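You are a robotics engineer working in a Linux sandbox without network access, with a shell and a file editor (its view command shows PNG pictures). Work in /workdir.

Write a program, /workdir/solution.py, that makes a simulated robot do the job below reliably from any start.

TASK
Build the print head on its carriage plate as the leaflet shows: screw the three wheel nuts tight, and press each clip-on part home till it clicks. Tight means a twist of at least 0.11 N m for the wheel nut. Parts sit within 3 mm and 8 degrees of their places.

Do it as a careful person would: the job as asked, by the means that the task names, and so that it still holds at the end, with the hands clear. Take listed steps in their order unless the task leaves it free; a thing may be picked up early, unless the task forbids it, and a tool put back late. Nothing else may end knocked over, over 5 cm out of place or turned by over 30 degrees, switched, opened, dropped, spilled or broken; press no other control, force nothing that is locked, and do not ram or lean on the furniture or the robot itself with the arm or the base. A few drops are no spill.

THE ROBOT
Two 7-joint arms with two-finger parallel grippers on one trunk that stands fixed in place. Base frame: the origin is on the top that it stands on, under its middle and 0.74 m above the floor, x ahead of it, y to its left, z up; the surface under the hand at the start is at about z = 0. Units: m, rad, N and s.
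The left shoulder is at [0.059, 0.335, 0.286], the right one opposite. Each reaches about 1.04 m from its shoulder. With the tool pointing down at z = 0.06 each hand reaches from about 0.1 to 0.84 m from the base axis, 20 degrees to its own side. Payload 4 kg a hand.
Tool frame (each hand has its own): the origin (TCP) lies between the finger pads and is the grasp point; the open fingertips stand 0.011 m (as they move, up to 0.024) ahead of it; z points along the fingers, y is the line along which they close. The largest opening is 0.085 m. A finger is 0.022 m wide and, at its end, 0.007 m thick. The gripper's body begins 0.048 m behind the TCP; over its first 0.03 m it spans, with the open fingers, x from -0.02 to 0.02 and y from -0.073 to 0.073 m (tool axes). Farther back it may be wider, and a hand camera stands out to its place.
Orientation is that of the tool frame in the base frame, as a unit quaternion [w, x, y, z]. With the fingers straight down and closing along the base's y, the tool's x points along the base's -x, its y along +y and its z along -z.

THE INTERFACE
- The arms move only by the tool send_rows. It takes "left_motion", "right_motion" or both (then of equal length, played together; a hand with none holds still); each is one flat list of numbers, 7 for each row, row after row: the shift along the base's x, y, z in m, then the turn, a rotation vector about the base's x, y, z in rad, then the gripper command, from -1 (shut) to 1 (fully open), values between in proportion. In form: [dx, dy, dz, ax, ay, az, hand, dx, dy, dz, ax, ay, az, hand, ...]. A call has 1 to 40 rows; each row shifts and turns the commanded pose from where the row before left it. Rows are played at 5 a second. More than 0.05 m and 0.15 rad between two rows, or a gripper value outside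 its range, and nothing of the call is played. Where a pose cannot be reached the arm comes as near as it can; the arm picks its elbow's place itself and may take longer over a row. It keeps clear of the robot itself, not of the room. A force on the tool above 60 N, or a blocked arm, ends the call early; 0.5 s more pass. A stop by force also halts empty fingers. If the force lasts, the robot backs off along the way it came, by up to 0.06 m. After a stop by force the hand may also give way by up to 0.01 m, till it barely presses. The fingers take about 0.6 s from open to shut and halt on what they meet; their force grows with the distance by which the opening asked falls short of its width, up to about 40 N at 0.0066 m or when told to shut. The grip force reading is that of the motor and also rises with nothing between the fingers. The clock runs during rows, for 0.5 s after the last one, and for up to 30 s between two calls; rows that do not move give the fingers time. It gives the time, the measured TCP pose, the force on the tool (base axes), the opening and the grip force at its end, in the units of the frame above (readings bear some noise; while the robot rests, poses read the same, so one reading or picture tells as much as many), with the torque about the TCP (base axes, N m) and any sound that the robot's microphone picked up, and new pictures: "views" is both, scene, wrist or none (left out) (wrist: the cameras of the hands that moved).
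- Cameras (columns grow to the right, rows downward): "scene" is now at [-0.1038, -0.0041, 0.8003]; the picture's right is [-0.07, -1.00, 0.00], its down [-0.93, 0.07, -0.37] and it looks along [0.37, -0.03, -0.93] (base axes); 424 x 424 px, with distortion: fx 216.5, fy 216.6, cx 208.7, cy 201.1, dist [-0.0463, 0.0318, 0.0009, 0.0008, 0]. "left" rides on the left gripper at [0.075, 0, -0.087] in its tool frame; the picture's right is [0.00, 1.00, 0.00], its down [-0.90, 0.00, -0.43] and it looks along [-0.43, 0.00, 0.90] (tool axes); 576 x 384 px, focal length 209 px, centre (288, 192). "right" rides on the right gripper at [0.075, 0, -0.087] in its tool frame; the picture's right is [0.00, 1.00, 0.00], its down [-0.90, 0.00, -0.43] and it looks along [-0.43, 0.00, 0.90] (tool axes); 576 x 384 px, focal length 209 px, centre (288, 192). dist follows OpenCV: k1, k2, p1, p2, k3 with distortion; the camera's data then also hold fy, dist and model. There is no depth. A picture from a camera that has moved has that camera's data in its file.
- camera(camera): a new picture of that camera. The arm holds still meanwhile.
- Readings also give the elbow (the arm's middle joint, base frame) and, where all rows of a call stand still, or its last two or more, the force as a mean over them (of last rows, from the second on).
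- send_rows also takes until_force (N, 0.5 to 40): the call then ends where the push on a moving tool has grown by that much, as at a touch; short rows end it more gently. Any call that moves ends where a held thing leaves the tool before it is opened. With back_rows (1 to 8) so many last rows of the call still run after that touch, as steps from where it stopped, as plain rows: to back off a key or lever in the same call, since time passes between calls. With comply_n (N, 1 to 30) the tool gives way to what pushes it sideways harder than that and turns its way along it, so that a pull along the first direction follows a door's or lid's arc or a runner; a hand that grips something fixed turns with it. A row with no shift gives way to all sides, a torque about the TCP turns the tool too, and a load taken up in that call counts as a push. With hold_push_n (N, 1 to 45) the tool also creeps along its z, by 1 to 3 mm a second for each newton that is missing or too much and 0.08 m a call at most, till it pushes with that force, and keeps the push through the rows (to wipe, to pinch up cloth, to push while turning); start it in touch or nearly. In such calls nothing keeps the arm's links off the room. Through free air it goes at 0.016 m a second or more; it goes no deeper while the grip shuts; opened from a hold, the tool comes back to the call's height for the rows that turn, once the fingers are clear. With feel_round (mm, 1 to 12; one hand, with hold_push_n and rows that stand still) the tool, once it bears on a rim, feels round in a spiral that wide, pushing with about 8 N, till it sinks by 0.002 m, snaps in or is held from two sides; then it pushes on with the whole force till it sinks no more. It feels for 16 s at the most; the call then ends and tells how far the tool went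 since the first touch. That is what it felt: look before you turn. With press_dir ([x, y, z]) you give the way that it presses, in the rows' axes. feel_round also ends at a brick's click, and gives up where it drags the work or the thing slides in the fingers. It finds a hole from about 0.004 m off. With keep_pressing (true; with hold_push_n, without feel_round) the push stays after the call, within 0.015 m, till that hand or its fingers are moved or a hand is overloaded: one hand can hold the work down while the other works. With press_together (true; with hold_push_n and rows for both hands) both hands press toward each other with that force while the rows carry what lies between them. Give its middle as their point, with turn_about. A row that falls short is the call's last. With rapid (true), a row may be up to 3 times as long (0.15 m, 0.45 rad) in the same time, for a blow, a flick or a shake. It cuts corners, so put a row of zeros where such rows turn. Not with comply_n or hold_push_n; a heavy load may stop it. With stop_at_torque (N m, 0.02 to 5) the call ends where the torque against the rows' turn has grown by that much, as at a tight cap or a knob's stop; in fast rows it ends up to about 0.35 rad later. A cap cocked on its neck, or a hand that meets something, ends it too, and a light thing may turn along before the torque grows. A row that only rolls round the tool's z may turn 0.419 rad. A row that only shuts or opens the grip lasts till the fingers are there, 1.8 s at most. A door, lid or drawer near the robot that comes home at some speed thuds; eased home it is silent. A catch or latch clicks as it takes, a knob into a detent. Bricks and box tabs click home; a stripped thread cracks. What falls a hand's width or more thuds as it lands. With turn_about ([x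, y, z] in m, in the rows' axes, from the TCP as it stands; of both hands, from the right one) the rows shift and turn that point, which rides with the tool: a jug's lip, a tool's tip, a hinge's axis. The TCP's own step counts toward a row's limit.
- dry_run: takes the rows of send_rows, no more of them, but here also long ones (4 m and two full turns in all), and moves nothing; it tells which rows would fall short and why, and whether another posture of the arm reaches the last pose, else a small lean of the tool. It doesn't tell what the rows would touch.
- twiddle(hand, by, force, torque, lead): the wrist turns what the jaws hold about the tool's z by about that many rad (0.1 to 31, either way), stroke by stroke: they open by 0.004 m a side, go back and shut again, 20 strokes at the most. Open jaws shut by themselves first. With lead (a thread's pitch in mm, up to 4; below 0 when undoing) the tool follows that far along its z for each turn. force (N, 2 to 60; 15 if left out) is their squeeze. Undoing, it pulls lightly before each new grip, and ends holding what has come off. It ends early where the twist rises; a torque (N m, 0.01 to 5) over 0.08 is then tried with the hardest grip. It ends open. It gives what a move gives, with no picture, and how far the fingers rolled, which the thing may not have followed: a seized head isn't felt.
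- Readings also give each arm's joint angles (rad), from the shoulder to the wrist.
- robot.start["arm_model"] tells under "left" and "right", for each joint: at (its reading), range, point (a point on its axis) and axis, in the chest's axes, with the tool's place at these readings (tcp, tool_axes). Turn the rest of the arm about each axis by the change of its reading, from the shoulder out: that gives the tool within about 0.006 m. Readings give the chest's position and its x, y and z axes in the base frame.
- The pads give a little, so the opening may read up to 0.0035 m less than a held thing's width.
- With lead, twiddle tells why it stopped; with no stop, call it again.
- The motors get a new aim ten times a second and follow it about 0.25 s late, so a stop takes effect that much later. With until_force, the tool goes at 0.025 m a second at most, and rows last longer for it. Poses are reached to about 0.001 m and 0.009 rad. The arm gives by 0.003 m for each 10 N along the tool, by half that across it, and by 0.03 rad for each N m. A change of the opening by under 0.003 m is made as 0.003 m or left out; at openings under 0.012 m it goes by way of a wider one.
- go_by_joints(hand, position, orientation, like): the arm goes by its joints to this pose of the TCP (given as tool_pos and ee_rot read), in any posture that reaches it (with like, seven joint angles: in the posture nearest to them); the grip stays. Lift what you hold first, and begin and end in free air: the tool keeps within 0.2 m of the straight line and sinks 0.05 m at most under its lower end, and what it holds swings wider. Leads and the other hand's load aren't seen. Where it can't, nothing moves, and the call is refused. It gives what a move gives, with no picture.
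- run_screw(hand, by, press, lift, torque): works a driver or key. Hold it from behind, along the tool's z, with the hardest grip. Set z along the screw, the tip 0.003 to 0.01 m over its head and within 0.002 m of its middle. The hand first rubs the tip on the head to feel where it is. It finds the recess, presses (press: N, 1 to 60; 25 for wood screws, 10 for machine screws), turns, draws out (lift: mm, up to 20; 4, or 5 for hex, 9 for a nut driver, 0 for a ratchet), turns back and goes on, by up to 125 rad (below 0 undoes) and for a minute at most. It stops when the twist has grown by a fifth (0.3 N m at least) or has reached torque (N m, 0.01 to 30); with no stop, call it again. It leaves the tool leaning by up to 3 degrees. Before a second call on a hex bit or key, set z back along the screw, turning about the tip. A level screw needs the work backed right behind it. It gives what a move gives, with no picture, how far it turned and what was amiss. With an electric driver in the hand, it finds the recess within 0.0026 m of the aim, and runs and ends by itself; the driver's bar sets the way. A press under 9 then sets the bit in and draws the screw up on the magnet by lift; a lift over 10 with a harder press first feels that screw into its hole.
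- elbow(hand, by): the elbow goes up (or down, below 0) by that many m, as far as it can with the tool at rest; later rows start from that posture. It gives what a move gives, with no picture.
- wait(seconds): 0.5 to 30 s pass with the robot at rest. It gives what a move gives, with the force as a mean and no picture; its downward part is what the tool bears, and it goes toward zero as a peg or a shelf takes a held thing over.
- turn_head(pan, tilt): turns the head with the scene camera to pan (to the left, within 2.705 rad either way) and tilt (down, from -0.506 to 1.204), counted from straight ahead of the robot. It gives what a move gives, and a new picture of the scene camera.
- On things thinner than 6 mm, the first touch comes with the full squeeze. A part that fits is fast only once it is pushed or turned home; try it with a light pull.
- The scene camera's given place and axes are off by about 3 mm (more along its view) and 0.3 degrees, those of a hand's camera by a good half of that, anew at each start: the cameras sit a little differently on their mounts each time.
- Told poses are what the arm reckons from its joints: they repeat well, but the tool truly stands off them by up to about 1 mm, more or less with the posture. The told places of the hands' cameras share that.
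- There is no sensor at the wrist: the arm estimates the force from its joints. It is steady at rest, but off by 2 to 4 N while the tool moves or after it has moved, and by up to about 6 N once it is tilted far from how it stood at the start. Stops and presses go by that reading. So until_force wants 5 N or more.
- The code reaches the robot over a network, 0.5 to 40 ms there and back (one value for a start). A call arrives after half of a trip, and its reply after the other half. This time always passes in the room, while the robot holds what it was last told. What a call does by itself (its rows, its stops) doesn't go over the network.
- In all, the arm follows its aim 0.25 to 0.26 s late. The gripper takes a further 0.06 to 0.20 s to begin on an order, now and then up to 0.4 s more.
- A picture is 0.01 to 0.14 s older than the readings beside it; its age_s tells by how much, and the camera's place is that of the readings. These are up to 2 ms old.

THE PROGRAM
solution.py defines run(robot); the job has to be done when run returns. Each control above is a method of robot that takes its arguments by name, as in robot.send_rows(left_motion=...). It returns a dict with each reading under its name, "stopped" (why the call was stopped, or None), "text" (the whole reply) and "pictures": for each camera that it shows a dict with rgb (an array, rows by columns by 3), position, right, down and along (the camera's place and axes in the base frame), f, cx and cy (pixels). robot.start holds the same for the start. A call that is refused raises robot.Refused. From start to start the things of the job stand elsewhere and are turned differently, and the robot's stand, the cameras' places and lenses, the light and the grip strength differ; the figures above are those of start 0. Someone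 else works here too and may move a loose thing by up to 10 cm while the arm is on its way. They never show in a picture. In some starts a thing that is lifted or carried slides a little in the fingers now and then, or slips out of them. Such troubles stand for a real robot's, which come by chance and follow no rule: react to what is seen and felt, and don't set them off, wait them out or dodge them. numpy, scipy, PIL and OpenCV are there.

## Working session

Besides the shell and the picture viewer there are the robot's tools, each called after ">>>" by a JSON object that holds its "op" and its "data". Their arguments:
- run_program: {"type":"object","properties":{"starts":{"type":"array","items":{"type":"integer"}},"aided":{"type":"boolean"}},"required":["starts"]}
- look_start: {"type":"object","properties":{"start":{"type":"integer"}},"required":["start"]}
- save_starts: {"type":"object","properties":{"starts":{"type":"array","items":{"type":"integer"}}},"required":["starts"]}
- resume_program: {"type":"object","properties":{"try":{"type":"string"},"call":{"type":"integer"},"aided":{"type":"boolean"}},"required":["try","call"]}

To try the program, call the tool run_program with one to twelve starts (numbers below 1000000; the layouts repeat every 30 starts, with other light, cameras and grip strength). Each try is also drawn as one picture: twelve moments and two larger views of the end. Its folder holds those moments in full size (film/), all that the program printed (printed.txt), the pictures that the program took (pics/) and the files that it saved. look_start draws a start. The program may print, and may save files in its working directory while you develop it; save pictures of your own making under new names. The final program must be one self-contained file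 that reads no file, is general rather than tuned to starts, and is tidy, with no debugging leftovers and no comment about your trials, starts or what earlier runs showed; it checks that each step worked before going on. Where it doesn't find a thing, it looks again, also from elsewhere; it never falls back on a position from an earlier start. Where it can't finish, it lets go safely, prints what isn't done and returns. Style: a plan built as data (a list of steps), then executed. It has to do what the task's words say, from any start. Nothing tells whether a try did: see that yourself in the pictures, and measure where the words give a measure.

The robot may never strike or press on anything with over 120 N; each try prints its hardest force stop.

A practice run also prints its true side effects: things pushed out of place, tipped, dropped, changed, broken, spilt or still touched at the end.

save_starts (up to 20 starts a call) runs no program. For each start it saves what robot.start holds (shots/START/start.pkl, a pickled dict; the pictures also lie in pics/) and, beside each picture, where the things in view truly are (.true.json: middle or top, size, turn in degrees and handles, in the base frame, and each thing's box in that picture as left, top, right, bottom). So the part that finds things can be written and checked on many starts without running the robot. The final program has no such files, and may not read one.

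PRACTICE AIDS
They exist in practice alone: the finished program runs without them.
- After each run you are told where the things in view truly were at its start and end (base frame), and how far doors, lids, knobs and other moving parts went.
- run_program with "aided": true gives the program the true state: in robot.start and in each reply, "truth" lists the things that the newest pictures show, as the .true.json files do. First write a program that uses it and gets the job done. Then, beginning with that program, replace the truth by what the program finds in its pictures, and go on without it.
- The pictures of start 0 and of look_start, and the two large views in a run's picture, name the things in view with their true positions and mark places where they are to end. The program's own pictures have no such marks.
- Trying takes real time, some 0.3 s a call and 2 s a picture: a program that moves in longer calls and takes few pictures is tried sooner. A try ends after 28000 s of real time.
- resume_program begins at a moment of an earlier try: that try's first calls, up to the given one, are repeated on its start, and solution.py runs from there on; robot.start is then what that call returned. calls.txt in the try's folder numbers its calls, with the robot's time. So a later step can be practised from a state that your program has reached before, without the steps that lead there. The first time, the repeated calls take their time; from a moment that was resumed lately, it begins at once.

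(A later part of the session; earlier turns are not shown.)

```bash
cd /workdir && cat src/c_fit.py src/d_find.py
```

```text
# ---------------------------------------------------------------- laying shapes over pictures

Edges = namedtuple("Edges", "points found across weight")


class View:
    """One picture of a hand's camera, with what stood in the way when it was taken."""

    def __init__(self, picture, arm):
        self.arm, self.tool = arm, arm.tool
        axes = np.array([picture["right"], picture["down"], picture["along"]]).T
        self.told = pose(picture["position"], Rotation.from_matrix(axes).as_matrix())
        self.focal, self.centre = picture["f"], np.array([picture["cx"], picture["cy"]]) - 0.5
        self.rgb = picture["rgb"]
        self.image = cv2.GaussianBlur(self.rgb.astype(np.float32), (0, 0), 0.6)
        self.size = np.array(self.rgb.shape[1::-1])
        self.blinds = [(hand_solid(round(arm.opening / MM)), self.tool)] + [(COLUMN, foot) for foot in arm.feet]

    @property
    def camera(self):
        return self.told @ self.arm.trim

    @cached_property
    def layers(self):
        return Layers(self)

    def project(self, points):
        local = apply(inverse(self.camera), points)
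        return local[..., :2] / np.maximum(local[..., 2:], 0.005) * self.focal + self.centre

    def ray(self, pixels):
        flat = (np.asarray(pixels) - self.centre) / self.focal
        return np.concatenate([flat, np.ones_like(flat[..., :1])], axis=-1) @ self.camera[:3, :3].T

    def on_level(self, pixels, height):
        eye, ray = self.camera[:3, 3], self.ray(pixels)
        return eye + ray * ((height - eye[2]) / np.minimum(ray[..., 2], -1e-3))[..., None]

    def sample(self, pixels, image=None):
        pixels = np.asarray(pixels, np.float32)
        return cv2.remap(self.image if image is None else image, pixels[..., 0], pixels[..., 1], cv2.INTER_LINEAR,
                         borderMode=cv2.BORDER_REPLICATE)

    def shows(self, points, others=()):
        """Which points are in the frame and hidden neither by the hand nor by the other solids."""
        pixels, eye = self.project(points), self.camera[:3, 3]
        shown = ((pixels > 4) & (pixels < self.size - 5)).all(1)
        for solid, frame in [*self.blinds, *others]:
            back = inverse(frame)
            local, source = apply(back, points), apply(back, eye)
            way = unit(source - local)
            near = shown & (norm(np.cross(solid.middle - local, way)) < solid.radius)
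            if near.any():
                shown[near] = ~solid.hides(local[near], source, 0.6 * MM)
        return shown

    def outline(self, shape, frame, others=()):
        """Indices of the shape's edge points that show, and whether each lies on a silhouette."""
        eye = apply(inverse(frame), self.camera[:3, 3])
        way = unit(eye - shape.points)
        left, right = (shape.left * way).sum(1), (shape.right * way).sum(1)
        silhouette = (left > 0) != (right > 0)
        chosen = np.flatnonzero(np.where(shape.rounded, silhouette, np.maximum(left, right) > 0.05))
        chosen = chosen[self.shows(apply(frame, shape.points[chosen]), others)]
        chosen = chosen[~shape.hides(shape.points[chosen], eye)]
        return chosen, silhouette[chosen]

    def edges(self, shape, frame, reach, others=()):
        """The picture's edges within so many pixels of the shape's."""
        chosen, silhouette = self.outline(shape, frame, others)
        if len(chosen) < 3:
            return Edges(np.zeros((0, 3)), np.zeros((0, 2)), np.zeros((0, 2)), np.zeros(0))
        points = shape.points[chosen]
        pixels = self.project(apply(frame, points))
        along = unit(self.project(apply(frame, points + 0.1 * MM * shape.along[chosen])) - pixels)
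        across = along[:, ::-1] * [1, -1]
        steps = np.arange(-reach - 1, reach + 1.01, 0.5)
        lines = pixels[:, None] + steps[:, None] * across[:, None]
        profile = sum(self.sample(lines + aside * along[:, None]) for aside in (-0.8, 0, 0.8)) / 3
        slope = norm(profile[:, 2:] - profile[:, :-2])
        before, here, after = slope[:, :-2], slope[:, 1:-1], slope[:, 2:]
        merit = np.minimum(here, 40 + 0.2 * here) * (here >= before) * (here > after)
        merit *= np.exp(-0.5 * (steps[2:-2] / (0.8 * reach)) ** 2)
        best = np.arange(len(chosen)), merit.argmax(1)
        bend = np.minimum(before[best] - 2 * here[best] + after[best], -1e-6)
        offset = steps[2:-2][best[1]] + 0.5 * np.clip(0.5 * (before[best] - after[best]) / bend, -0.5, 0.5)
        weight = np.clip((here[best] - 5) / 20, 0, 1) * (merit[best] > 0)
        weight *= np.minimum(shape.length[chosen] / (1.3 * MM), 1.5)

        # A crease that runs close beside another edge is blurred into it.
        apart = pixels[None] - pixels[:, None]
        sideways = np.abs((apart * across[:, None]).sum(2))
        beside = (np.abs((apart * along[:, None]).sum(2)) < 1.5) & (sideways > 0.5) & (np.abs(across @ across.T) > 0.8)
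        weight *= np.where(silhouette, 1, np.clip((np.where(beside, sideways, 9).min(1) - 2.5) / 2, 0, 1))
        return Edges(points, pixels + offset[:, None] * across, across, weight)


def spread(shifts, turns):
    """Standard deviations of a pose, from mm and degrees along or about x, y and z."""
    return np.r_[MM * np.broadcast_to(shifts, 3), np.radians(np.broadcast_to(turns, 3))]


def edge_equations(view, frame, edges, reach):
    """Weighted misses in pixels, and how a twist of the shape and one of the camera change them."""
    relative = inverse(view.camera) @ frame
    local = apply(relative, edges.points)
    flat = local[:, :2] / local[:, 2:]
    miss = ((flat * view.focal + view.centre - edges.found) * edges.across).sum(1)
    pull = np.c_[edges.across, -(edges.across * flat).sum(1)] * view.focal / local[:, 2:]
    own = pull @ relative[:3, :3]
    trust = np.sqrt(edges.weight / (1 + (miss / max(0.35, reach / 4)) ** 2)) / max(0.6, reach / 3)
    return (trust * miss, trust[:, None] * np.c_[own, np.cross(edges.points, own)],
            -trust[:, None] * np.c_[pull, np.cross(local, pull)])


def fit(views, shape, guess, doubt, reaches=(4, 3, 2, 1.5, 1.5), others=(), level=False):
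    """The pose near the guess at which the shape's edges lie on those of the pictures.

    The doubt is along the shape's own axes or, with level, along the base's.
    """
    frame = guess
    axes = np.kron(np.eye(2), guess[:3, :3] if level else np.eye(3)) / doubt[:, None]
    for reach in reaches:
        found = [view.edges(shape, frame, reach, others) for view in views]
        for _ in range(2):
            misses, slopes, _ = zip(*(edge_equations(view, frame, edges, reach) for view, edges in zip(views, found)))
            misses, slopes = np.concatenate([*misses, axes @ twist_between(guess, frame)]), np.vstack([*slopes, axes])
            frame = twisted(frame, -np.linalg.solve(slopes.T @ slopes, slopes.T @ misses))
    return frame


def agreement(views, shape, frame, others=()):
    """The share of the shape's edges that the pictures confirm, and how many edge points show."""
    hits = []
    for view in views:
        edges = view.edges(shape, frame, 2, others)
        miss = norm(view.project(apply(frame, edges.points)) - edges.found)
        hits.append(np.minimum(3 * edges.weight, 1) * np.exp(-0.5 * (miss / 0.6) ** 2))
    hits = np.concatenate(hits)
    return (hits.mean() if len(hits) else 0.0), len(hits)


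def calibrate(views, guess, others=()):
    """Finds the plate, and with it how each hand's camera sits on its mount."""
    arms = list(dict.fromkeys(view.arm for view in views))
    doubts = np.concatenate([spread((20, 20, 0.01), (0.05, 0.05, 10))] + [spread(3, 0.4)] * len(arms))
    frame = guess
    for reach in (7, 5, 4, 3, 2, 2, 1.5, 1.5):
        found = [view.edges(PLATE, frame, reach, others) for view in views]
        for _ in range(2):
            off = [twist_between(guess, frame)] + [twist_between(np.eye(4), arm.trim) for arm in arms]
            misses, slopes = [np.concatenate(off) / doubts], [np.diag(1 / doubts)]
            for view, edges in zip(views, found):
                miss, by_plate, by_camera = edge_equations(view, frame, edges, reach)
                misses.append(miss)
                slopes.append(np.hstack([by_plate] + [by_camera * (arm is view.arm) for arm in arms]))
            misses, slopes = np.concatenate(misses), np.vstack(slopes)
            step = -np.linalg.solve(slopes.T @ slopes, slopes.T @ misses).reshape(-1, 6)
            frame = twisted(frame, step[0])
            for arm, twist in zip(arms, step[1:]):
                arm.trim = twisted(arm.trim, twist)
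    return frame


# ---------------------------------------------------------------- finding things by their paints and outlines

# Ranges of hue (degrees), saturation and brightness (1 is the table's).
PAINTS = {"red": (-16, 17, 0.34, 2, 0.2, 9), "orange": (17, 35, 0.53, 2, 0.45, 9), "yellow": (37, 60, 0.52, 2, 0.5, 9),
          "green": (65, 135, 0.3, 2, 0.15, 9), "teal": (125, 193, 0.22, 2, 0.2, 9), "blue": (194, 235, 0.22, 2, 0.25, 9),
          "purple": (255, 340, 0.25, 2, 0.05, 9), "wood": (20, 62, 0.15, 0.6, 0.7, 9), "black": (-99, 399, -1, 2, -1, 0.68),
          "white": (-99, 399, -1, 0.27, 0.7, 9), "metal": (-99, 399, -1, 0.33, 0.4, 9), "grey": (-99, 399, -1, 0.2, 0.72, 1.5),
          "shade": (-99, 399, -1, 0.55, -1, 0.75)}
SIDE_PAINTS = {"grey": "shade"}
PATCH_COLOURS = np.array([(0, 0, 0), (1, 1, 0), (1, 0, 1), (0, 1, 1), (1, 0, 0), (0, 1, 0), (0, 0, 1), (1, 1, 1)] * 2, np.float32)


def table_colour(views):
    pixels = np.concatenate([view.image[:220:4, ::4].reshape(-1, 3) for view in views])
    top = pixels.max(1)
    return np.median(pixels[(top - pixels.min(1) < 0.22 * top) & (top > 50) & (top < 235)], axis=0)


def edge_field(image):
    """Strength and direction of an image's edges, as vectors at the double angle."""
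    across, down = (cv2.Sobel(image, cv2.CV_32F, *order, scale=1 / 8) for order in ((1, 0), (0, 1)))
    total = np.ones((1, 3), np.float32)
    return cv2.merge([cv2.transform(across * across - down * down, total), cv2.transform(2 * across * down, total)])


def fill(image, pixels, value):
    cv2.fillConvexPoly(image, cv2.convexHull(np.round(16 * pixels).astype(np.int32)), value, shift=4)


class Layers:
    """What the search reads from a picture: where it is clear of the hand, its edges and its paints."""

    def __init__(self, view):
        self.view, self.paints = view, {}
        self.hsv = cv2.cvtColor(view.image / view.arm.table_colour, cv2.COLOR_RGB2HSV)
        self.clear = np.pad(np.ones(view.size[::-1] - 4, np.float32), 2)
        for solid, frame in view.blinds:
            for piece in solid.pieces:
                corners = apply(frame, piece.corners)
                if apply(inverse(view.camera), corners)[:, 2].min() > 0.005:
                    fill(self.clear, view.project(corners), 0)
        self.clear = cv2.erode(self.clear, np.ones((3, 3)))
        edges = edge_field(np.log(view.image + 40))
        self.edges = cv2.split(edges * (self.clear / (norm(edges) + 0.055 ** 2))[..., None])

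    def paint(self, name):
        if name not in self.paints:
            ranges, share = np.reshape(PAINTS[name], (3, 2)).tolist(), self.clear
            hue, *others = cv2.split(self.hsv)
            hue = hue - 360 * (hue > 340 + ranges[0][1]).astype(np.float32) if name == "red" else hue
            for values, (low, high), softness in zip([hue, *others], ranges, (6, 0.12, 0.2)):
                share = share * np.clip(np.minimum(values - low, high - values) / softness + 0.5, 0, 1)
            self.paints[name] = share
        return self.paints[name]


def patches(view, shape, frame):
    """The shape as the view would show it, from far to near: pixels around each patch, its paint, if it is lit."""
    eye, up, found = apply(inverse(frame), view.camera[:3, 3]), frame[2, :3], []
    for hull, paint in sorted(zip(shape.hulls, shape.paints), key=lambda pair: -norm(pair[0].points.mean(0) - eye)):
        pixels = view.project(apply(frame, hull.points))
        lit = (hull.equations[:, :3] @ up > 0.8) & (hull.equations @ np.r_[eye, 1] > 0)
        found.append((pixels, SIDE_PAINTS.get(paint, paint), False))
        if lit.any() and np.ptp(hull.equations[lit, :3], axis=0).max() < 0.1:
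            found.append((pixels[hull.simplices[lit].ravel()], paint, True))
    return found + [(view.project(apply(frame, mark.line)), mark.paint, True) for mark in shape.marks
                    if mark.paint and mark.normal @ (eye - mark.line[0]) > 0]


def likeness(view, kind, frame, reach=1):
    """How well the picture shows the part there, give or take so many pixels: a score up to 1, the part's
    clear area in pixels, and the best shift."""
    layers, drawn = view.layers, patches(view, kind.shape, frame)
    pixels = np.vstack([patch[0] for patch in drawn])
    corner, size = np.floor(pixels.min(0)) - 4, np.ceil(np.ptp(pixels, axis=0)).astype(int) + 10
    if size.max() > 250 or (corner + size < 0).any() or (corner > view.size).any():
        return 0.0, 0.0, np.zeros(2)

    def window(layer, margin):
        return cv2.getRectSubPix(layer, tuple((size + 2 * margin).tolist()), tuple(corner + (size - 1) / 2))

    def mean_over(layer, weights):
        return cv2.matchTemplate(window(layer, reach), weights, cv2.TM_CCORR) / (np.abs(weights).sum() + 1e-6)

    looks, stencil = list(dict.fromkeys(patch[1:] for patch in drawn)), np.zeros(size[::-1], np.uint8)
    for patch in drawn:
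        fill(stencil, patch[0] - corner, looks.index(patch[1:]) + 1)
    clear = window(layers.clear, 0)
    area = float(clear[stencil > 0].sum())
    if area < 0.45 * np.count_nonzero(stencil):
        return 0.0, 0.0, np.zeros(2)

    logs, weights = 0, 0
    for paint in {paint for paint, _ in looks} - {"any", "hollow"}:
        mask = clear * np.array([False] + [paint == other for other, _ in looks])[stencil]
        logs = logs + np.sqrt(mask.sum()) * np.log(0.1 + 0.9 * mean_over(layers.paint(paint), mask).clip(0))
        weights += np.sqrt(mask.sum())
    score = np.exp(logs / (weights + 1e-6))
    if kind.paint not in ("grey", "white"):
        near, far = (cv2.dilate(stencil, np.ones((width, width))) > 0 for width in (3, 9))
        score *= 1 - 0.8 * mean_over(layers.paint(kind.paint), clear * (far & ~near))
    lines = edge_field(cv2.GaussianBlur(PATCH_COLOURS[stencil], (0, 0), 0.6)) * clear[..., None]
    score *= np.clip(sum(mean_over(layers.edges[k], lines[..., k].copy()) * np.abs(lines[..., k]).sum() for k in (0, 1))
                     / (norm(lines).sum() + 1e-6), 0, 1)
    _, best, _, where = cv2.minMaxLoc(score)
    return best, area, np.array(where) - reach


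def hollow_evidence(view, mark, frame, by_rim):
    """From 1, if a hollow shows where the mark has it, to -1, if that face is plain; 0 if it is out of sight.

    A hollow is dark or, if light falls into it, at least has a sharp rim at both ends."""
    middle = mark.line[:-1].mean(0)
    rim, way = (mark.line[1:] + mark.line[:-1]) / 2 - middle, apply(inverse(frame), view.camera[:3, 3]) - middle
    outer, facing = rim + 1.4 * MM * unit(rim), unit(way) @ mark.normal
    if facing < 0.28 or norm(way) > 0.35 or not view.shows(apply(frame, middle + outer)).all():
        return 0.0

    def light(lines):
        return np.log(view.sample(view.project(apply(frame, middle + np.array(lines)))).max(2) + 5)

    evidence = (np.percentile(light([outer]), 35) - np.percentile(light([0.4 * rim]), 60)) / 0.15 - 1
    if by_rim:
        end = rim[np.abs(unit(rim) @ way).argmin()]
        line, aside = end + MM * np.arange(-2, 1.1, 0.5)[:, None] * unit(end), 1.2 * MM * np.cross(mark.normal, unit(end))
        profiles = sum(light([line + k * aside, k * aside - line]) for k in (-1, 0, 1)) / 3
        steps = np.abs(profiles[:, 2:] - profiles[:, :-2]).max(1) + 1e-3
        evidence = max(evidence, np.log(steps / 0.055).mean() / 0.6)
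    return min(1, 2 * facing) * np.clip(evidence, -1, 1)


def score_of(views, kind, frame):
    """How well the pictures together show the part there."""
    scores, areas, _ = zip(*(likeness(view, kind, frame) for view in views))
    return np.average(scores, weights=np.add(areas, 1e-6))


def level_grid(step):
    """Points on the table top, as far as the arms reach."""
    x, y = np.meshgrid(np.arange(0, 0.62, step), np.arange(-0.6, 0.6, step), indexing="ij")
    return np.dstack([x, y, np.full_like(x, PLATE_TOP)])


def find_board(views):
    """The rough frame of the wooden board with the pale plate on it, or None."""
    step = 4 * MM
    grid = level_grid(step)
    wood, seen = 0, 0
    for view in views:
        pixels, weight = view.project(grid), norm(grid - view.camera[:3, 3]) ** -3
        wood = wood + weight * view.sample(pixels, view.layers.paint("wood"))
        seen = seen + weight * view.sample(pixels, view.layers.clear)
    wood = np.pad((2 * wood - seen) / (seen + 1), 60).astype(np.float32)
    offsets = step * np.dstack([*np.mgrid[-102:103, -102:103], np.zeros((205, 205))])
    found = []
    for yaw in np.radians(np.arange(0, 360, 3)):
        gaps = BOARD.gaps(offsets.reshape(-1, 3) @ turn(yaw * UP) - 4 * MM * UP)
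        pattern = np.select([gaps[:, -1] < MM, gaps[:, 0] < MM, gaps[:, 0] < 20 * MM], [-3, 1, -2]).astype(np.float32)
        _, best, _, where = cv2.minMaxLoc(cv2.matchTemplate(wood, pattern.reshape(205, 205), cv2.TM_CCORR))
        found.append((best / np.abs(pattern).sum(), yaw, grid[0, 0] + step * np.array([where[1] + 42, where[0] + 42, 0])))
    score, yaw, place = max(found, key=lambda entry: entry[0])
    return pose(place) @ spin(z=yaw) if score > 0.5 else None


def ground(board, points):
    """The height of the board, or else of the table, under each point."""
    local, height = apply(inverse(board), points), np.zeros(len(points))
    for piece in BOARD.pieces:
        low, high = piece.corners.min(0) + 0.8 * MM, piece.corners.max(0) - 0.8 * MM * (1 - UP)
        over = ((local[:, :2] > low[:2]) & (local[:, :2] < high[:2])).all(1)
        height[over] = np.maximum(height[over], PLATE_TOP + high[2])
    return height


def behind_leaflet(board, points):
    """How far each point lies behind the leaflet's face."""
    local = apply(inverse(board), points)
    return (local[..., 1] - LEAFLET_FOOT - LEAFLET_LEAN * points[..., 2]) / np.hypot(1, LEAFLET_LEAN)


def rests(kind):
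    """Turns that lay a part on each of its different sides, the upright one first."""
    sides = [(0, 0), (0, 1)] + [(2, 0)] * (not kind.two_sided) + [(1, 0)] * (kind.turns in (1, 2))
    return [spin(x * np.pi / 2, y * np.pi / 2) for x, y in sides + [(-1, 0), (0, -1)] * (kind.turns == 1)]


def turned_about(frame, point, rotation):
    return pose(point) @ pose(rotation=rotation) @ pose(-point) @ frame


def laid_level(shape, frame, board):
    """The frame with its nearest axis upright, on the ground that most of the shape lies over."""
    axis = np.abs(frame[2, :3]).argmax()
    upward = frame[:3, axis] * np.sign(frame[2, axis])
    frame = turned_about(frame, apply(frame, shape.middle), turn(unit(np.cross(upward, UP)) * np.arccos(min(1, upward[2]))))
    height = np.percentile(ground(board, apply(frame, shape.cloud[::5])), 40, method="lower")
    return shift(z=height - apply(frame, shape.corners)[:, 2].min()) @ frame


def settled(shape, frame, board):
    """The frame after the shape has sunk and tipped as far as the ground lets it."""
    points, middle = apply(frame, np.vstack([shape.corners, shape.cloud])), apply(frame, shape.middle)
    rise, x, y = linprog([1, 0, 0], -np.c_[np.ones(len(points)), (points - middle)[:, :2]],
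                         points[:, 2] - ground(board, points), bounds=[(None, None), (-0.35, 0.35), (-0.35, 0.35)]).x
    return shift(z=rise) @ turned_about(frame, middle, turn([y, -x, 0]))


@dataclass(eq=False)
class Part:
    kind: Kind
    frame: np.ndarray
    score: float

    def __post_init__(self):
        if self.kind.two_sided and self.frame[2, 2] < -0.7:
            self.frame = self.frame @ turned_about(np.eye(4), self.kind.shape.middle, turn([np.pi, 0, 0]))

    @property
    def place(self):
        return apply(self.frame, self.kind.shape.middle)

    def overlaps(self, other):
        return other.kind.shape.gaps(apply(inverse(other.frame), self.place[None])).min() < 4 * MM or norm(self.place - other.place) < 9 * MM


def measured(views, kind, frame, board):
    """The part, fitted to the nearest pictures of it: lying level or, if that fits better, tipped."""
    shape, place = kind.shape, apply(frame, kind.shape.middle)
    every = sorted((view for view in views if view.shows(apply(frame, shape.cloud[::9])).mean() > 0.6),
                   key=lambda view: norm(view.camera[:3, 3] - place))[:6]
    views = every[:3]
    if not views:
        return Part(kind, frame, 0.0)
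    level = laid_level(shape, frame, board)
    level = fit(views, shape, level, spread((4, 4, 0.1), (0.1, 0.1, 8)), (3, 2, 1.5), level=True)
    options, tipped = [(level, 0.0)], settled(shape, level, board)
    if norm(twist_between(level, tipped) * [1, 1, 1, 0.03, 0.03, 0.03]) > 1.5 * MM:
        options += [(fit(views, shape, start, spread((4, 4, 2), 8), (5, 4, 3, 2, 1.5), level=True), 0.025)
                    for start in (frame, tipped)]
    score, frame = max(((score_of(views, kind, option) - oddness, option) for option, oddness in options), key=lambda entry: entry[0])
    hollows = sum(hollow_evidence(view, mark, frame, kind.puzzling)
                  for view in every for mark in shape.marks if mark.paint == "hollow")
    return Part(kind, frame, score * (1 + 0.25 * np.clip(hollows, -1, 1) - 0.1 * (frame[2, 2] < 0.7)))


def seeds(views, kind, board):
    """Spots with the part's paint and with edges in several directions, as (view, pixel, point); first
    those that most pictures agree on."""
    step, found, total, weights = 2.5 * MM, [], 0, 1e-3
    grid = level_grid(step) + (kind.painted[:, 2].mean() - 4 * MM) * UP
    width = np.sort(np.ptp(kind.painted, axis=0))[1] / 3 / step
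    for view in views:
        pixels, layers = view.project(grid), view.layers
        clear, paint, edges, across, aslant = (
            cv2.GaussianBlur(view.sample(pixels, layer) * (behind_leaflet(board, grid) < 0), (0, 0), width)
            for layer in (layers.clear, layers.paint(kind.paint), np.hypot(*layers.edges), *layers.edges))
        strength = np.sqrt(paint) * (edges - np.hypot(across, aslant))
        weight = clear * np.minimum(1, 0.28 / norm(grid - view.camera[:3, 3])) ** 2
        highest = cv2.dilate(strength, np.ones((7, 7)))
        peaks = np.argwhere((strength >= highest) & (strength > 0.05) & (weight > 0.1))
        found += [(strength[at] * weight[at], at, view, pixels[at]) for at in map(tuple, peaks)]
        total, weights = total + weight * highest, weights + weight
    found.sort(key=lambda seed: -np.sqrt(seed[0]) * total[seed[1]] / weights[seed[1]])
    return [(view, pixel, grid[at]) for _, at, view, pixel in found]


def slope_under(board, point, radius):
    """The turn that lays something this wide along the ground, as where it lies across the board's edge."""
    offsets = np.vstack([circle(share * radius, 0) for share in (0.3, 0.6, 0.9)])
    _, x, y = np.linalg.lstsq(np.c_[np.ones(len(offsets)), offsets[:, :2]], ground(board, point + offsets), rcond=None)[0]
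    return np.clip([y, -x, 0], -0.3, 0.3)


def part_at(views, view, pixel, kind, board, enough=1.0):
    """The pose in which the part best explains the spot of paint at that pixel.

    Its other sides are not tried once one of them scores enough."""
    shape, painted, guesses = kind.shape, (kind.painted.min(0) + kind.painted.max(0)) / 2, []
    point = view.on_level(pixel, PLATE_TOP)
    reach = int(np.ceil((4 * MM + 0.4 * shape.radius) * view.focal / norm(point - view.camera[:3, 3])))
    slope = slope_under(board, point, shape.radius)
    for rest in rests(kind):
        rest = laid_level(shape, pose(point) @ rest @ pose(-painted), board)
        turns = kind.turns if abs(rest[2, 2]) > 0.7 else 1
        for tilt in [0 * slope] + [slope] * int(norm(slope) > 0.1 and shape.radius > 20 * MM):
            spot, tries = view.on_level(pixel, apply(rest, painted)[2] + 0.015 * norm(tilt)), []
            for yaw in np.radians(range(0, 360 // turns if turns else 1, 12 if turns > 1 else 15)):
                frame = pose(spot, turn(tilt) @ turn(yaw * UP) @ rest[:3, :3]) @ pose(-painted)
                score, _, pixels = likeness(view, kind, frame, reach)
                tries.append((score, pose(view.on_level(pixel + pixels, spot[2]) - spot) @ frame))
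            guesses += sorted(tries, key=lambda entry: -entry[0])[:3]
        best = max(score for score, _ in guesses)
        if best < 0.12 or best > enough:
            break
    parts = [measured(views, kind, frame, board) for score, frame in guesses if score > max(0.2, 0.8 * best)]
    return max(parts, key=lambda part: part.score, default=None)


SURE = 0.3      # the least score of a part that is really there


def search(views, kind, board, known, wanted, on_plate=False):
    """Up to so many parts of that kind which the pictures show besides the known ones."""
    tried, parts = [], []
    for view, pixel, point in seeds(views, kind, board):
        sure = [part for part in parts if part.score > SURE + 0.08]
        if len(sure) >= wanted or len(tried) >= 10 + 2 * wanted:
            break
        line = np.array([view.on_level(pixel, height) for height in np.arange(0.003, 0.06, 0.005)])
        if (sum(norm(point - other) < 15 * MM for other in tried) > 1
                or not on_plate and BOARD.gaps(apply(inverse(board), line))[:, -1].min() < 3 * MM
                or any(part.kind.shape.gaps(apply(inverse(part.frame), line)).min() < MM for part in known + sure)):
            continue
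        tried.append(point)
        part = part_at(views, view, pixel, kind, board, SURE + 0.12)
        if part and part.score > SURE and not any(part.overlaps(other) for other in known):
            ranked = sorted(parts + [part], key=lambda part: -part.score)
            parts = [part for k, part in enumerate(ranked) if not any(part.overlaps(other) for other in ranked[:k])]
    return parts[:wanted]
```

```bash
cd /workdir && cat src/e_arm.py src/f_grasp.py
```

```text
# ---------------------------------------------------------------- the arms

DOWN = pose(rotation=np.diag([-1.0, 1.0, -1.0]))
WIDEST = 0.085
HEADROOM = 0.072        # hands and what they hold travel this high, over everything on the board
GIVE = 0.38 * MM        # how far the arm yields along the tool for each newton


def pointing_down(x, y, z, yaw):
    """The tool upright; its camera stands on the side that the yaw points away from."""
    return shift(x, y, z) @ spin(z=yaw) @ DOWN


class Chain:
    """Kinematics of one arm, kept to postures with the elbow straight up."""

    def __init__(self, model, chest):
        self.rest = np.array(model["at"])
        self.points, self.axes = np.array(model["point"]) + chest, unit(np.array(model["axis"]))
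        self.low, self.high = np.array(model["range"]).T
        self.tool = pose(np.array(model["tcp"]) + chest, Rotation.from_matrix(np.array(model["tool_axes"]).T).as_matrix())
        self.shoulder = self.points[1]
        self.wrist_length = (self.tool[:3, 3] - self.points[5]) @ self.tool[:3, 2]

    def forward(self, joints):
        """The tool's pose, and a point and the direction of each joint's axis."""
        rotation, offset, points, axes = np.eye(3), np.zeros(3), [], []
        for point, axis, step in zip(self.points, self.axes, turn(self.axes * (joints - self.rest)[:, None])):
            points.append(rotation @ point + offset)
            axes.append(rotation @ axis)
            rotation, offset = rotation @ step, offset + rotation @ (point - step @ point)
        return pose(offset, rotation) @ self.tool, np.array(points), np.array(axes)

    def bearing(self, tool):
        wrist = tool[:3, 3] - self.wrist_length * tool[:3, 2] - self.shoulder
        return np.arctan2(wrist[1], wrist[0])

    def _settle(self, tool, joints):
        for _ in range(25):
            reached, points, axes = self.forward(joints)
            miss = np.r_[tool[:3, 3] - reached[:3, 3], 0.3 * turn_of(tool @ inverse(reached)), -0.3 * joints[2]]
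            if np.abs(miss).max() < 5e-4:
                return wrap(joints)
            slopes = np.vstack([np.cross(axes, reached[:3, 3] - points).T, 0.3 * axes.T, 0.3 * np.eye(7)[2]])
            step = np.linalg.solve(slopes.T @ slopes + 1e-4 * np.eye(7), slopes.T @ miss)
            joints = joints + step / max(1, np.abs(step).max() / 0.6)
        return None

    def solve(self, tool, margin=0.04):
        """Joint angles for a pose of the tool, or None."""
        joints = np.array([self.bearing(tool) * self.axes[0, 2], 0.6, 0, 1.8, 0, 0.8, 0])
        reached = self.forward(joints)[0]
        axes = reached[:3, :3].T @ tool[:3, :3]
        joints[6] = np.arctan2(axes[1, 0] - axes[0, 1], axes[0, 0] + axes[1, 1]) * np.sign(self.axes[6] @ self.tool[:3, 2])
        joints = self._settle(tool, joints)
        if joints is not None and abs(joints[4]) > np.pi / 2:
            joints = wrap(joints * [1, 1, 1, 1, 1, -1, 1] + np.pi * np.array([0, 0, 0, 0, 1, 0, 1]))
        if joints is None or (joints < self.low + margin).any() or (joints > self.high - margin).any():
            return None
        return joints


class Arm:
    """One arm with its gripper and camera."""

    def __init__(self, robot, side):
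        self.robot, self.side, self.reply = robot, side, robot.start
        models, chest = robot.start["arm_model"], np.array(robot.start["chest position"])
        self.chain = Chain(models[side], chest)
        self.sign = np.sign(self.chain.shoulder[1])
        self.feet = [pose((chest + point) * (1 - UP)) for point in (*(model["point"][0] for model in models.values()), 0)]
        self.park = pointing_down(0.37, 0.42 * self.sign, 0.18, np.pi)
        self.aim, self.asked, self.clicks = self.tool, WIDEST, 0
        self.load = np.zeros((0, 3))    # the corners of what it holds, in the tool's frame
        self.trim = np.eye(4)           # how its camera sits on the mount
        self.middles = [0.0]            # the y at which its camera has seen the middle between the pads
        self.board = None               # the board's frame, as this arm reckons it
        self.table_colour = None

    def reading(self, name):
        return np.array(self.reply[f"{self.side}_{name}"])

    @property
    def tool(self):
        w, x, y, z = self.reading("ee_rot")
        return pose(self.reading("tool_pos"), Rotation.from_quat([x, y, z, w]).as_matrix())

    @property
    def opening(self):
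        return float(self.reading("grip_width"))

    @property
    def push(self):
        return self.reading("ft_force")[2]

    def is_at(self, goal, distance=3 * MM, angle=0.05):
        miss = twist_between(goal, self.tool)
        return norm(miss[:3]) < distance and norm(miss[3:]) < angle

    def call(self, control, **arguments):
        self.reply = getattr(self.robot, control)(**arguments)
        self.aim = self.tool
        self.clicks += self.reply["text"].count("snap")
        return self.reply["stopped"]

    def send(self, steps, **options):
        rows = np.c_[steps, np.full(len(steps), 2 * self.asked / WIDEST - 1)]
        return self.call("send_rows", **{f"{self.side}_motion": rows.ravel().tolist()}, **options)

    def look(self):
        return View(self.robot.camera(camera=self.side)["pictures"][self.side], self)

    def follow(self, path, opening=None, pace=0.04, **options):
        """Sends the tool through the poses; tells why it stopped early, or None.

        Rows count from the commanded pose, which `aim` keeps track of. The next move makes up for a large
        miss; small ones come from friction in the joints, and are mostly left alone.
        """
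        self.asked = self.asked if opening is None else min(opening, WIDEST)
        steps = []
        for start, end in zip([self.aim, *path], path):
            step = np.r_[end[:3, 3] - start[:3, 3], turn_of(end @ inverse(start))]
            count = max(1, int(np.ceil(max(norm(step[:3]) / pace, norm(step[3:]) / 0.145))))
            steps += [step / count] * count
        for first in range(0, len(steps), 40):
            stopped = self.send(steps[first:first + 40], **options)
            if stopped:
                return stopped
        miss = twist_between(path[-1], self.tool).reshape(2, 3)
        trust = 1 - 0.8 * np.minimum(1, np.array([MM, 0.012]) / (norm(miss) + 1e-9))
        self.aim = twisted(path[-1], (trust[:, None] * miss).ravel() * (self.push < 6))
        return None

    def grip(self, opening):
        self.follow([self.aim], opening)

    def touch(self, depth):
        """Goes down till it meets something, by the depth at most."""
        if not self.follow([shift(z=-depth) @ self.aim], pace=3 * MM, until_force=8):
            self.ease()

    def press(self, force, stages):
        """From a touch, presses down in stages till something clicks or the force is reached."""
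        clicks = self.clicks
        for _ in range(stages):
            lacking = min(force - self.push, 25)
            if self.clicks > clicks or lacking < 3 or self.follow([shift(z=-GIVE * lacking) @ self.aim], pace=3 * MM):
                break
        self.ease()

    def ease(self):
        """Takes the load off the tool."""
        self.follow([shift(z=self.tool[2, 3] - self.aim[2, 3]) @ self.aim], pace=6 * MM)

    def lower(self, goal):
        """Comes down to the goal, ready to stop at a touch; tells whether it got there."""
        for force in (8, 10):
            if not self.follow([goal], pace=5 * MM, until_force=force) or self.is_at(goal):
                break
        return self.is_at(goal)

    def freed(self, tool):
        """The pose, raised and drawn back till the hand and its load are clear of the board and the leaflet."""
        corners = apply(tool, np.vstack([hand_solid(0, True).corners, hand_solid(85).corners, self.load]))
        move = UP * max(0, HEADROOM - corners[:, 2].min())
        if self.board is not None:
            move = move - self.board[:3, 1] * max(0, behind_leaflet(self.board, corners + move).max() + 0.012)
        return pose(move) @ tool

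    def route(self, start, goal):
        """Poses from start to goal on a straight line, turning as the joints would."""
        first, last = self.reading("joint angles"), self.chain.solve(goal)
        if last is None:
            return [goal]
        count = np.ceil(max(1, norm(goal[:3, 3] - start[:3, 3]) / 0.035, np.abs(last - first).max() / 0.1))
        path = []
        for share in np.arange(1, count) / count:
            swung = self.chain.forward(first + share * (last - first))[0]
            step = pose(start[:3, 3] + share * (goal[:3, 3] - start[:3, 3]), swung[:3, :3])
            out = (step[:3, 3] - self.chain.wrist_length * step[:3, 2] - self.chain.shoulder)[:2]
            step[:2, 3] += unit(out) * max(0, min(0.29, norm(out) + 0.6 * min(share, 1 - share)) - norm(out))
            step[:3, :3] = turn((self.chain.bearing(step) - self.chain.bearing(swung)) * UP) @ step[:3, :3]
            path.append(self.freed(step))
        return path + [goal]

    def rise(self):
        """Goes straight up till it is clear. Empty fingers that come off a part may stop it once."""
        for _ in range(1 if len(self.load) else 2):
            top = shift(z=self.freed(self.aim)[2, 3] - self.aim[2, 3]) @ self.aim
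            stopped = self.follow([top], pace=0.02) if top[2, 3] > self.aim[2, 3] + 3 * MM else None
        return stopped

    def travel(self, goal, opening=None):
        """Goes straight up, across and, if the goal is low, straight down to it."""
        above = self.freed(goal)
        return self.rise() or self.follow([*self.route(self.aim, above), above, goal], opening)

    def swing_home(self):
        """Goes to its parking place by the joints, which also sets the elbow straight up."""
        x, y, z, w = Rotation.from_matrix(self.park[:3, :3]).as_quat().tolist()
        try:
            self.call("go_by_joints", hand=self.side, position=self.park[:3, 3].tolist(), orientation=[w, x, y, z],
                      like=self.chain.solve(self.park).tolist())
        except self.robot.Refused:
            self.travel(self.park)

    def go_home(self):
        if not self.is_at(self.park, 0.02, 0.2):
            self.travel(self.park)
        if abs(self.reading("joint angles")[2]) > 0.5:
            self.swing_home()


# ---------------------------------------------------------------- choosing how to take a part

SIDES = [sign * axis for axis in np.eye(3) for sign in (1, -1)]
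FIXTURES = np.vstack([BOARD.cloud[BOARD.cloud[:, 2] > -3.5 * MM], PLATE.cloud])
ROBOT_SKIN = MM * np.vstack([circle(58 if z < 180 else 85, z) for z in range(0, 400, 12)])
LEANS = np.radians(np.arange(-60, 61, 7.5))
# Ways to vary a grip, with their costs: along the pads, deeper, and by how much wider the fingers come down.
VARIANTS = sorted(((slide / 7) ** 2 + cost + (wider < 12), MM * slide, MM * deeper, MM * wider)
                  for slide in (0, 4, -4, 7.5, -7.5, 11, -11) for wider in (12, 6)
                  for deeper, cost in ((0, 0), (3, 0.6), (-1.2, 0.5), (-2.5, 1.5)))


def side_up(frame):
    return int(np.argmax(np.dot(SIDES, frame[2, :3])))


def stands(kind, up):
    """Whether the part stays lying with that side up."""
    corners = kind.shape.corners - kind.shape.cloud.mean(0)
    heights = corners @ up
    feet = corners[heights < heights.min() + 1.2 * MM]
    return not kind.turns or all((feet @ side).max() > -0.15 * heights.min() for side in SIDES if side @ up == 0)


@lru_cache(maxsize=None)
def turns_to_upright(kind):
    """For each side that may be up, how many quarter turns about its handles set the part upright."""
    axes = [handle.axis for handle in kind.handles] + [SIDES[2]] * (kind.turns in (0, 4))
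    counts = np.array([0 if up[2] > 0 or up[2] and kind.two_sided else 9 for up in SIDES])
    for _, start, end in product(range(3), range(6), range(6)):
        if any(abs(axis @ np.cross(SIDES[start], SIDES[end])) > 0.5 for axis in axes) and (
                counts[end] == 0 or stands(kind, SIDES[end])):
            counts[start] = min(counts[start], counts[end] + 1)
    return counts


@dataclass
class Grasp:
    arm: Arm
    part: Part
    handle: Handle
    tool: np.ndarray
    hold: np.ndarray            # the part's frame in the tool's
    opening: float
    lying: np.ndarray           # how it will lie when it is set down; None if it goes straight to its seat
    cost: float

    @property
    def direct(self):
        return self.lying is None


class Surroundings:
    """What a hand has to keep clear of."""

    def __init__(self, board, arms, parts):
        self.board, self.arms = board, arms
        self.cloud = np.vstack([apply(board, FIXTURES), *(apply(part.frame, part.kind.shape.cloud) for part in parts),
                                *(apply(foot, ROBOT_SKIN) for foot in arms[0].feet)])

    def room(self, tool, openings):
        """The least gap around the hand at these openings. Heights are known best, so the ground counts as farther."""
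        local = apply(inverse(tool), self.cloud)
        local = local[(np.abs(local[:, :2]) < 0.11).all(1) & (local[:, 2] < 0.04)]
        gaps = []
        for opening in openings:
            hand = hand_solid(round(opening / MM), True)
            corners = apply(tool, hand.corners)
            gaps += [hand.gaps(local).min(initial=1), (corners[:, 2] - ground(self.board, corners)).min() * 3,
                     -behind_leaflet(self.board, corners).max() - 2 * MM,
                     0.56 - np.abs(apply(inverse(self.board), corners)[:, 0]).max()]
        return min(gaps)

    def strain(self, arm, tool):
        """How awkward the pose is for the arm; infinite if it is out of reach or too near the rest of the robot."""
        joints = arm.chain.solve(tool)
        if joints is None:
            return np.inf
        _, points, _ = arm.chain.forward(joints)
        limb = np.vstack([np.linspace(points[3], points[5], 8), np.linspace(points[5], tool[:3, 3], 4)[1:3]])[:, :2]
        other, = (other for other in self.arms if other is not arm)
        posts = [(arm.feet[-1][:2, 3], 0.105), (other.chain.shoulder[:2], 0.15), (other.park[:2, 3], 0.18)]
        gap = min(norm(limb - post).min() - keep for post, keep in posts)
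        if gap < 0:
            return np.inf
        return 60 * max(0, 0.04 - gap) + 6 * max(0, 0.35 - joints[5]) + 6 * max(0, abs(joints[6]) - 2.7)


def roll_of(arm, tool):
    """About how far the arm's last joint is turned from its middle."""
    across = tool[:3, 1]
    return wrap(np.arctan2(across[1], across[0]) + np.pi / 2 - arm.chain.bearing(tool))


def fall_of(kind, lying, hold, opening):
    """From how high a held part has to be let go, lying like that, for the hand to keep off the ground."""
    hand = apply(lying @ inverse(hold), hand_solid(round(opening / MM), True).corners)
    return max(0, apply(lying, kind.shape.corners)[:, 2].min() + MM - hand[:, 2].min())


# A way to bring the fingers round a part: the frame that the part has once they are shut, the tool with its
# TCP at the handle, and how the part will lie when it is set down (None if it goes straight to its seat).
Approach = namedtuple("Approach", "cost handle frame tool lying")


def equivalents(part):
    count = part.kind.turns or 24
    return [part.frame @ spin(z=2 * np.pi * k / count) for k in range(count)]


def direct_approaches(part):
    handle = part.kind.handles[0]
    if part.frame[2, 2] > np.cos(np.radians(2.5)):
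        for frame, across in product(equivalents(part), (handle.axis, -handle.axis)):
            yield Approach(0, handle, frame, frame @ pose(handle.point, np.c_[np.cross(UP, across), across, -UP]), None)


def other_approaches(part, board):
    """Those that only move the part, or turn it a quarter turn nearer to upright. The fingers may come a little
    askew and square it up as they shut."""
    kind, counts = part.kind, turns_to_upright(part.kind)
    askew = (0, 0.28, -0.28) if kind.turns else (0,)
    for frame, (index, handle), side, yaw in product(equivalents(part), enumerate(kind.handles), (1, -1), askew):
        frame = turned_about(frame, apply(frame, handle.point), turn(yaw * UP))
        across = side * frame[:3, :3] @ handle.axis
        twice = side < 0 and kind.turns != 1 and not handle.axis[2]
        if twice or abs(across[2]) > (0.4 if kind.turns or frame[2, 2] > 0.7 else 0.135):
            continue
        ahead = unit(across[2] * across - UP)
        tool = pose(apply(frame, handle.point), np.c_[np.cross(across, ahead), across, ahead])
        for quarters in (0, 1, -1):
            turned = pose(rotation=turn(quarters * np.pi / 2 * across)) @ frame
            left = counts[side_up(turned)]
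            if quarters == 0 or left < counts[side_up(frame)] and (left == 0 or stands(kind, SIDES[side_up(turned)])):
                lying = laid_level(kind.shape, turned, board)
                for lean in LEANS[np.abs(LEANS + quarters * np.pi / 2) < 1.05]:
                    yield Approach(12 * left + index + 2 * abs(lean) + 10 * abs(yaw), handle, frame, tool @ spin(y=lean), lying)


def cheapest_grasp(part, approaches, seat, around, failures, limit):
    """The cheapest grasp from these approaches that is clear of everything and costs less than the limit, or None."""
    shape, options, best = part.kind.shape, [], None
    for arm in around.arms:
        present, idle = roll_of(arm, arm.aim), arm.is_at(arm.park, 0.02, 0.2)
        for approach in approaches:
            tool, roll = approach.tool, roll_of(arm, approach.tool)
            seated = 0 if seat is None else roll_of(arm, seat @ inverse(approach.frame) @ tool)
            cost = approach.cost + 0.25 * (abs(roll - seated) + abs(roll - present)) + 0.3 * abs(seated)
            cost += 10 * max(0, -arm.sign * tool[1, 3]) + 0.7 * idle
            cost += sum(3 for other, failed in failures if other is arm and norm(failed[:3, 3] - tool[:3, 3]) < 0.04
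                        and np.trace(failed[:3, :3].T @ tool[:3, :3]) > 2.88)
            options.append((cost, arm, approach))

    for cost, arm, (_, handle, frame, tool, lying) in sorted(options, key=lambda option: option[0]):
        middle = tool @ shift(z=handle.depth - fingertip(handle.width))
        for stop in [middle, arm.freed(middle)] + ([] if seat is None else [seat @ inverse(frame) @ middle]):
            cost += around.strain(arm, stop) if cost < limit else 0
        for extra, slide, deeper, wider in VARIANTS:
            if cost + extra >= limit:
                break
            tool, openings = middle @ shift(x=slide, z=deeper), (handle.width + wider, handle.width + 2 * MM)
            hold = inverse(tool) @ frame
            fall = 0 if lying is None else fall_of(part.kind, lying, hold, handle.width)
            if fall > 7 * MM or abs(slide) > 8 * MM and not part.kind.turns or any(
                    hand_solid(round(opening / MM), True).gaps(apply(inverse(tool) @ there, shape.cloud)).min() < 0.3 * MM
                    for opening, there in zip(openings, (part.frame, frame))):
                continue
            room = around.room(tool, openings)
            total = cost + extra + max(0, 4 - room / MM) + 0.4 * fall / MM
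            if room > MM and total < limit and (seat is None or around.room(seat @ inverse(hold), openings) > 0.5 * MM):
                best, limit = Grasp(arm, part, handle, tool, hold, openings[0], lying, total), total
    return best


def best_grasp(part, seat, around, failures, detour):
    """The best way to take the part straight to the seat or, at the extra cost of a detour, to set it down where
    it lies better; None if there is neither."""
    direct = None if seat is None else cheapest_grasp(part, list(direct_approaches(part)), seat, around, failures, np.inf)
    if direct and direct.cost <= detour:
        return direct
    others = [approach._replace(cost=approach.cost + detour) for approach in other_approaches(part, around.board)]
    return cheapest_grasp(part, others, None, around, failures, direct.cost if direct else np.inf) or direct


def landing(grasp, around):
    """The tool's pose for setting the held part down on a free spot of the board, or None."""
    arm, kind, options = grasp.arm, grasp.part.kind, []
    spots = apply(around.board, [(x, y, 0) for x in np.arange(-0.3, 0.31, 0.02) for y in np.arange(-0.06, 0.13, 0.02)])
    low = around.cloud[around.cloud[:, 2] < 0.06][::2, :2]
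    free = np.array([norm(low - spot[:2]).min() for spot in spots]) - kind.shape.radius
    costs = 150 * np.maximum(0, 0.04 - free) + 20 * np.abs(norm(spots[:, :2] - arm.chain.shoulder[:2]) - 0.39)
    costs += 10 * np.maximum(0, 0.1 - arm.sign * spots[:, 1])
    lying = grasp.tool @ grasp.hold if grasp.direct else grasp.lying
    fall = fall_of(kind, lying, grasp.hold, grasp.handle.width)
    for index, yaw in product(np.argsort(costs)[:10], np.radians(range(0, 360, 20))):
        frame = pose(spots[index], turn(yaw * UP) @ lying[:3, :3]) @ pose(-kind.shape.middle)
        tool = shift(z=fall) @ laid_level(kind.shape, frame, around.board) @ inverse(grasp.hold)
        options.append((costs[index] + 0.4 * abs(roll_of(arm, tool) - roll_of(arm, arm.aim)), tool))
    best, least = None, np.inf
    for cost, tool in sorted(options, key=lambda option: option[0]):
        if cost < least and around.room(shift(z=3 * MM) @ tool, [grasp.opening]) > 4 * MM:
            cost += around.strain(arm, tool) + around.strain(arm, arm.freed(tool))
            best, least = (tool, cost) if cost < least else (best, least)
    return best


def viewpoints(arm, frame, point, distance, around):
    """Poses from which the arm's camera sees the point aslant, from as many of the frame's sides as it can."""
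    axis = frame[:3, np.abs(frame[2, :3]).argmin()]
    tangent, found = unit(np.cross(UP, point - arm.chain.shoulder)), []
    for yaw in np.arctan2(axis[1], axis[0]) + np.pi / 2 * np.arange(4):
        for lean, aside in product((0, 0.3, -0.3, 0.6, 0.8), (0, 0.4, -0.4)):
            tool = arm.freed(pose(point, turn(lean * tangent) @ turn((yaw + aside) * UP)) @ DOWN @ shift(x=0.025, z=-distance))
            if around.strain(arm, tool) < 2 and around.room(tool, [WIDEST]) > 0.01:
                found.append(tool)
                break
    found.sort(key=lambda tool: roll_of(arm, tool))
    return found if roll_of(arm, arm.aim) < 0 else found[::-1]
```

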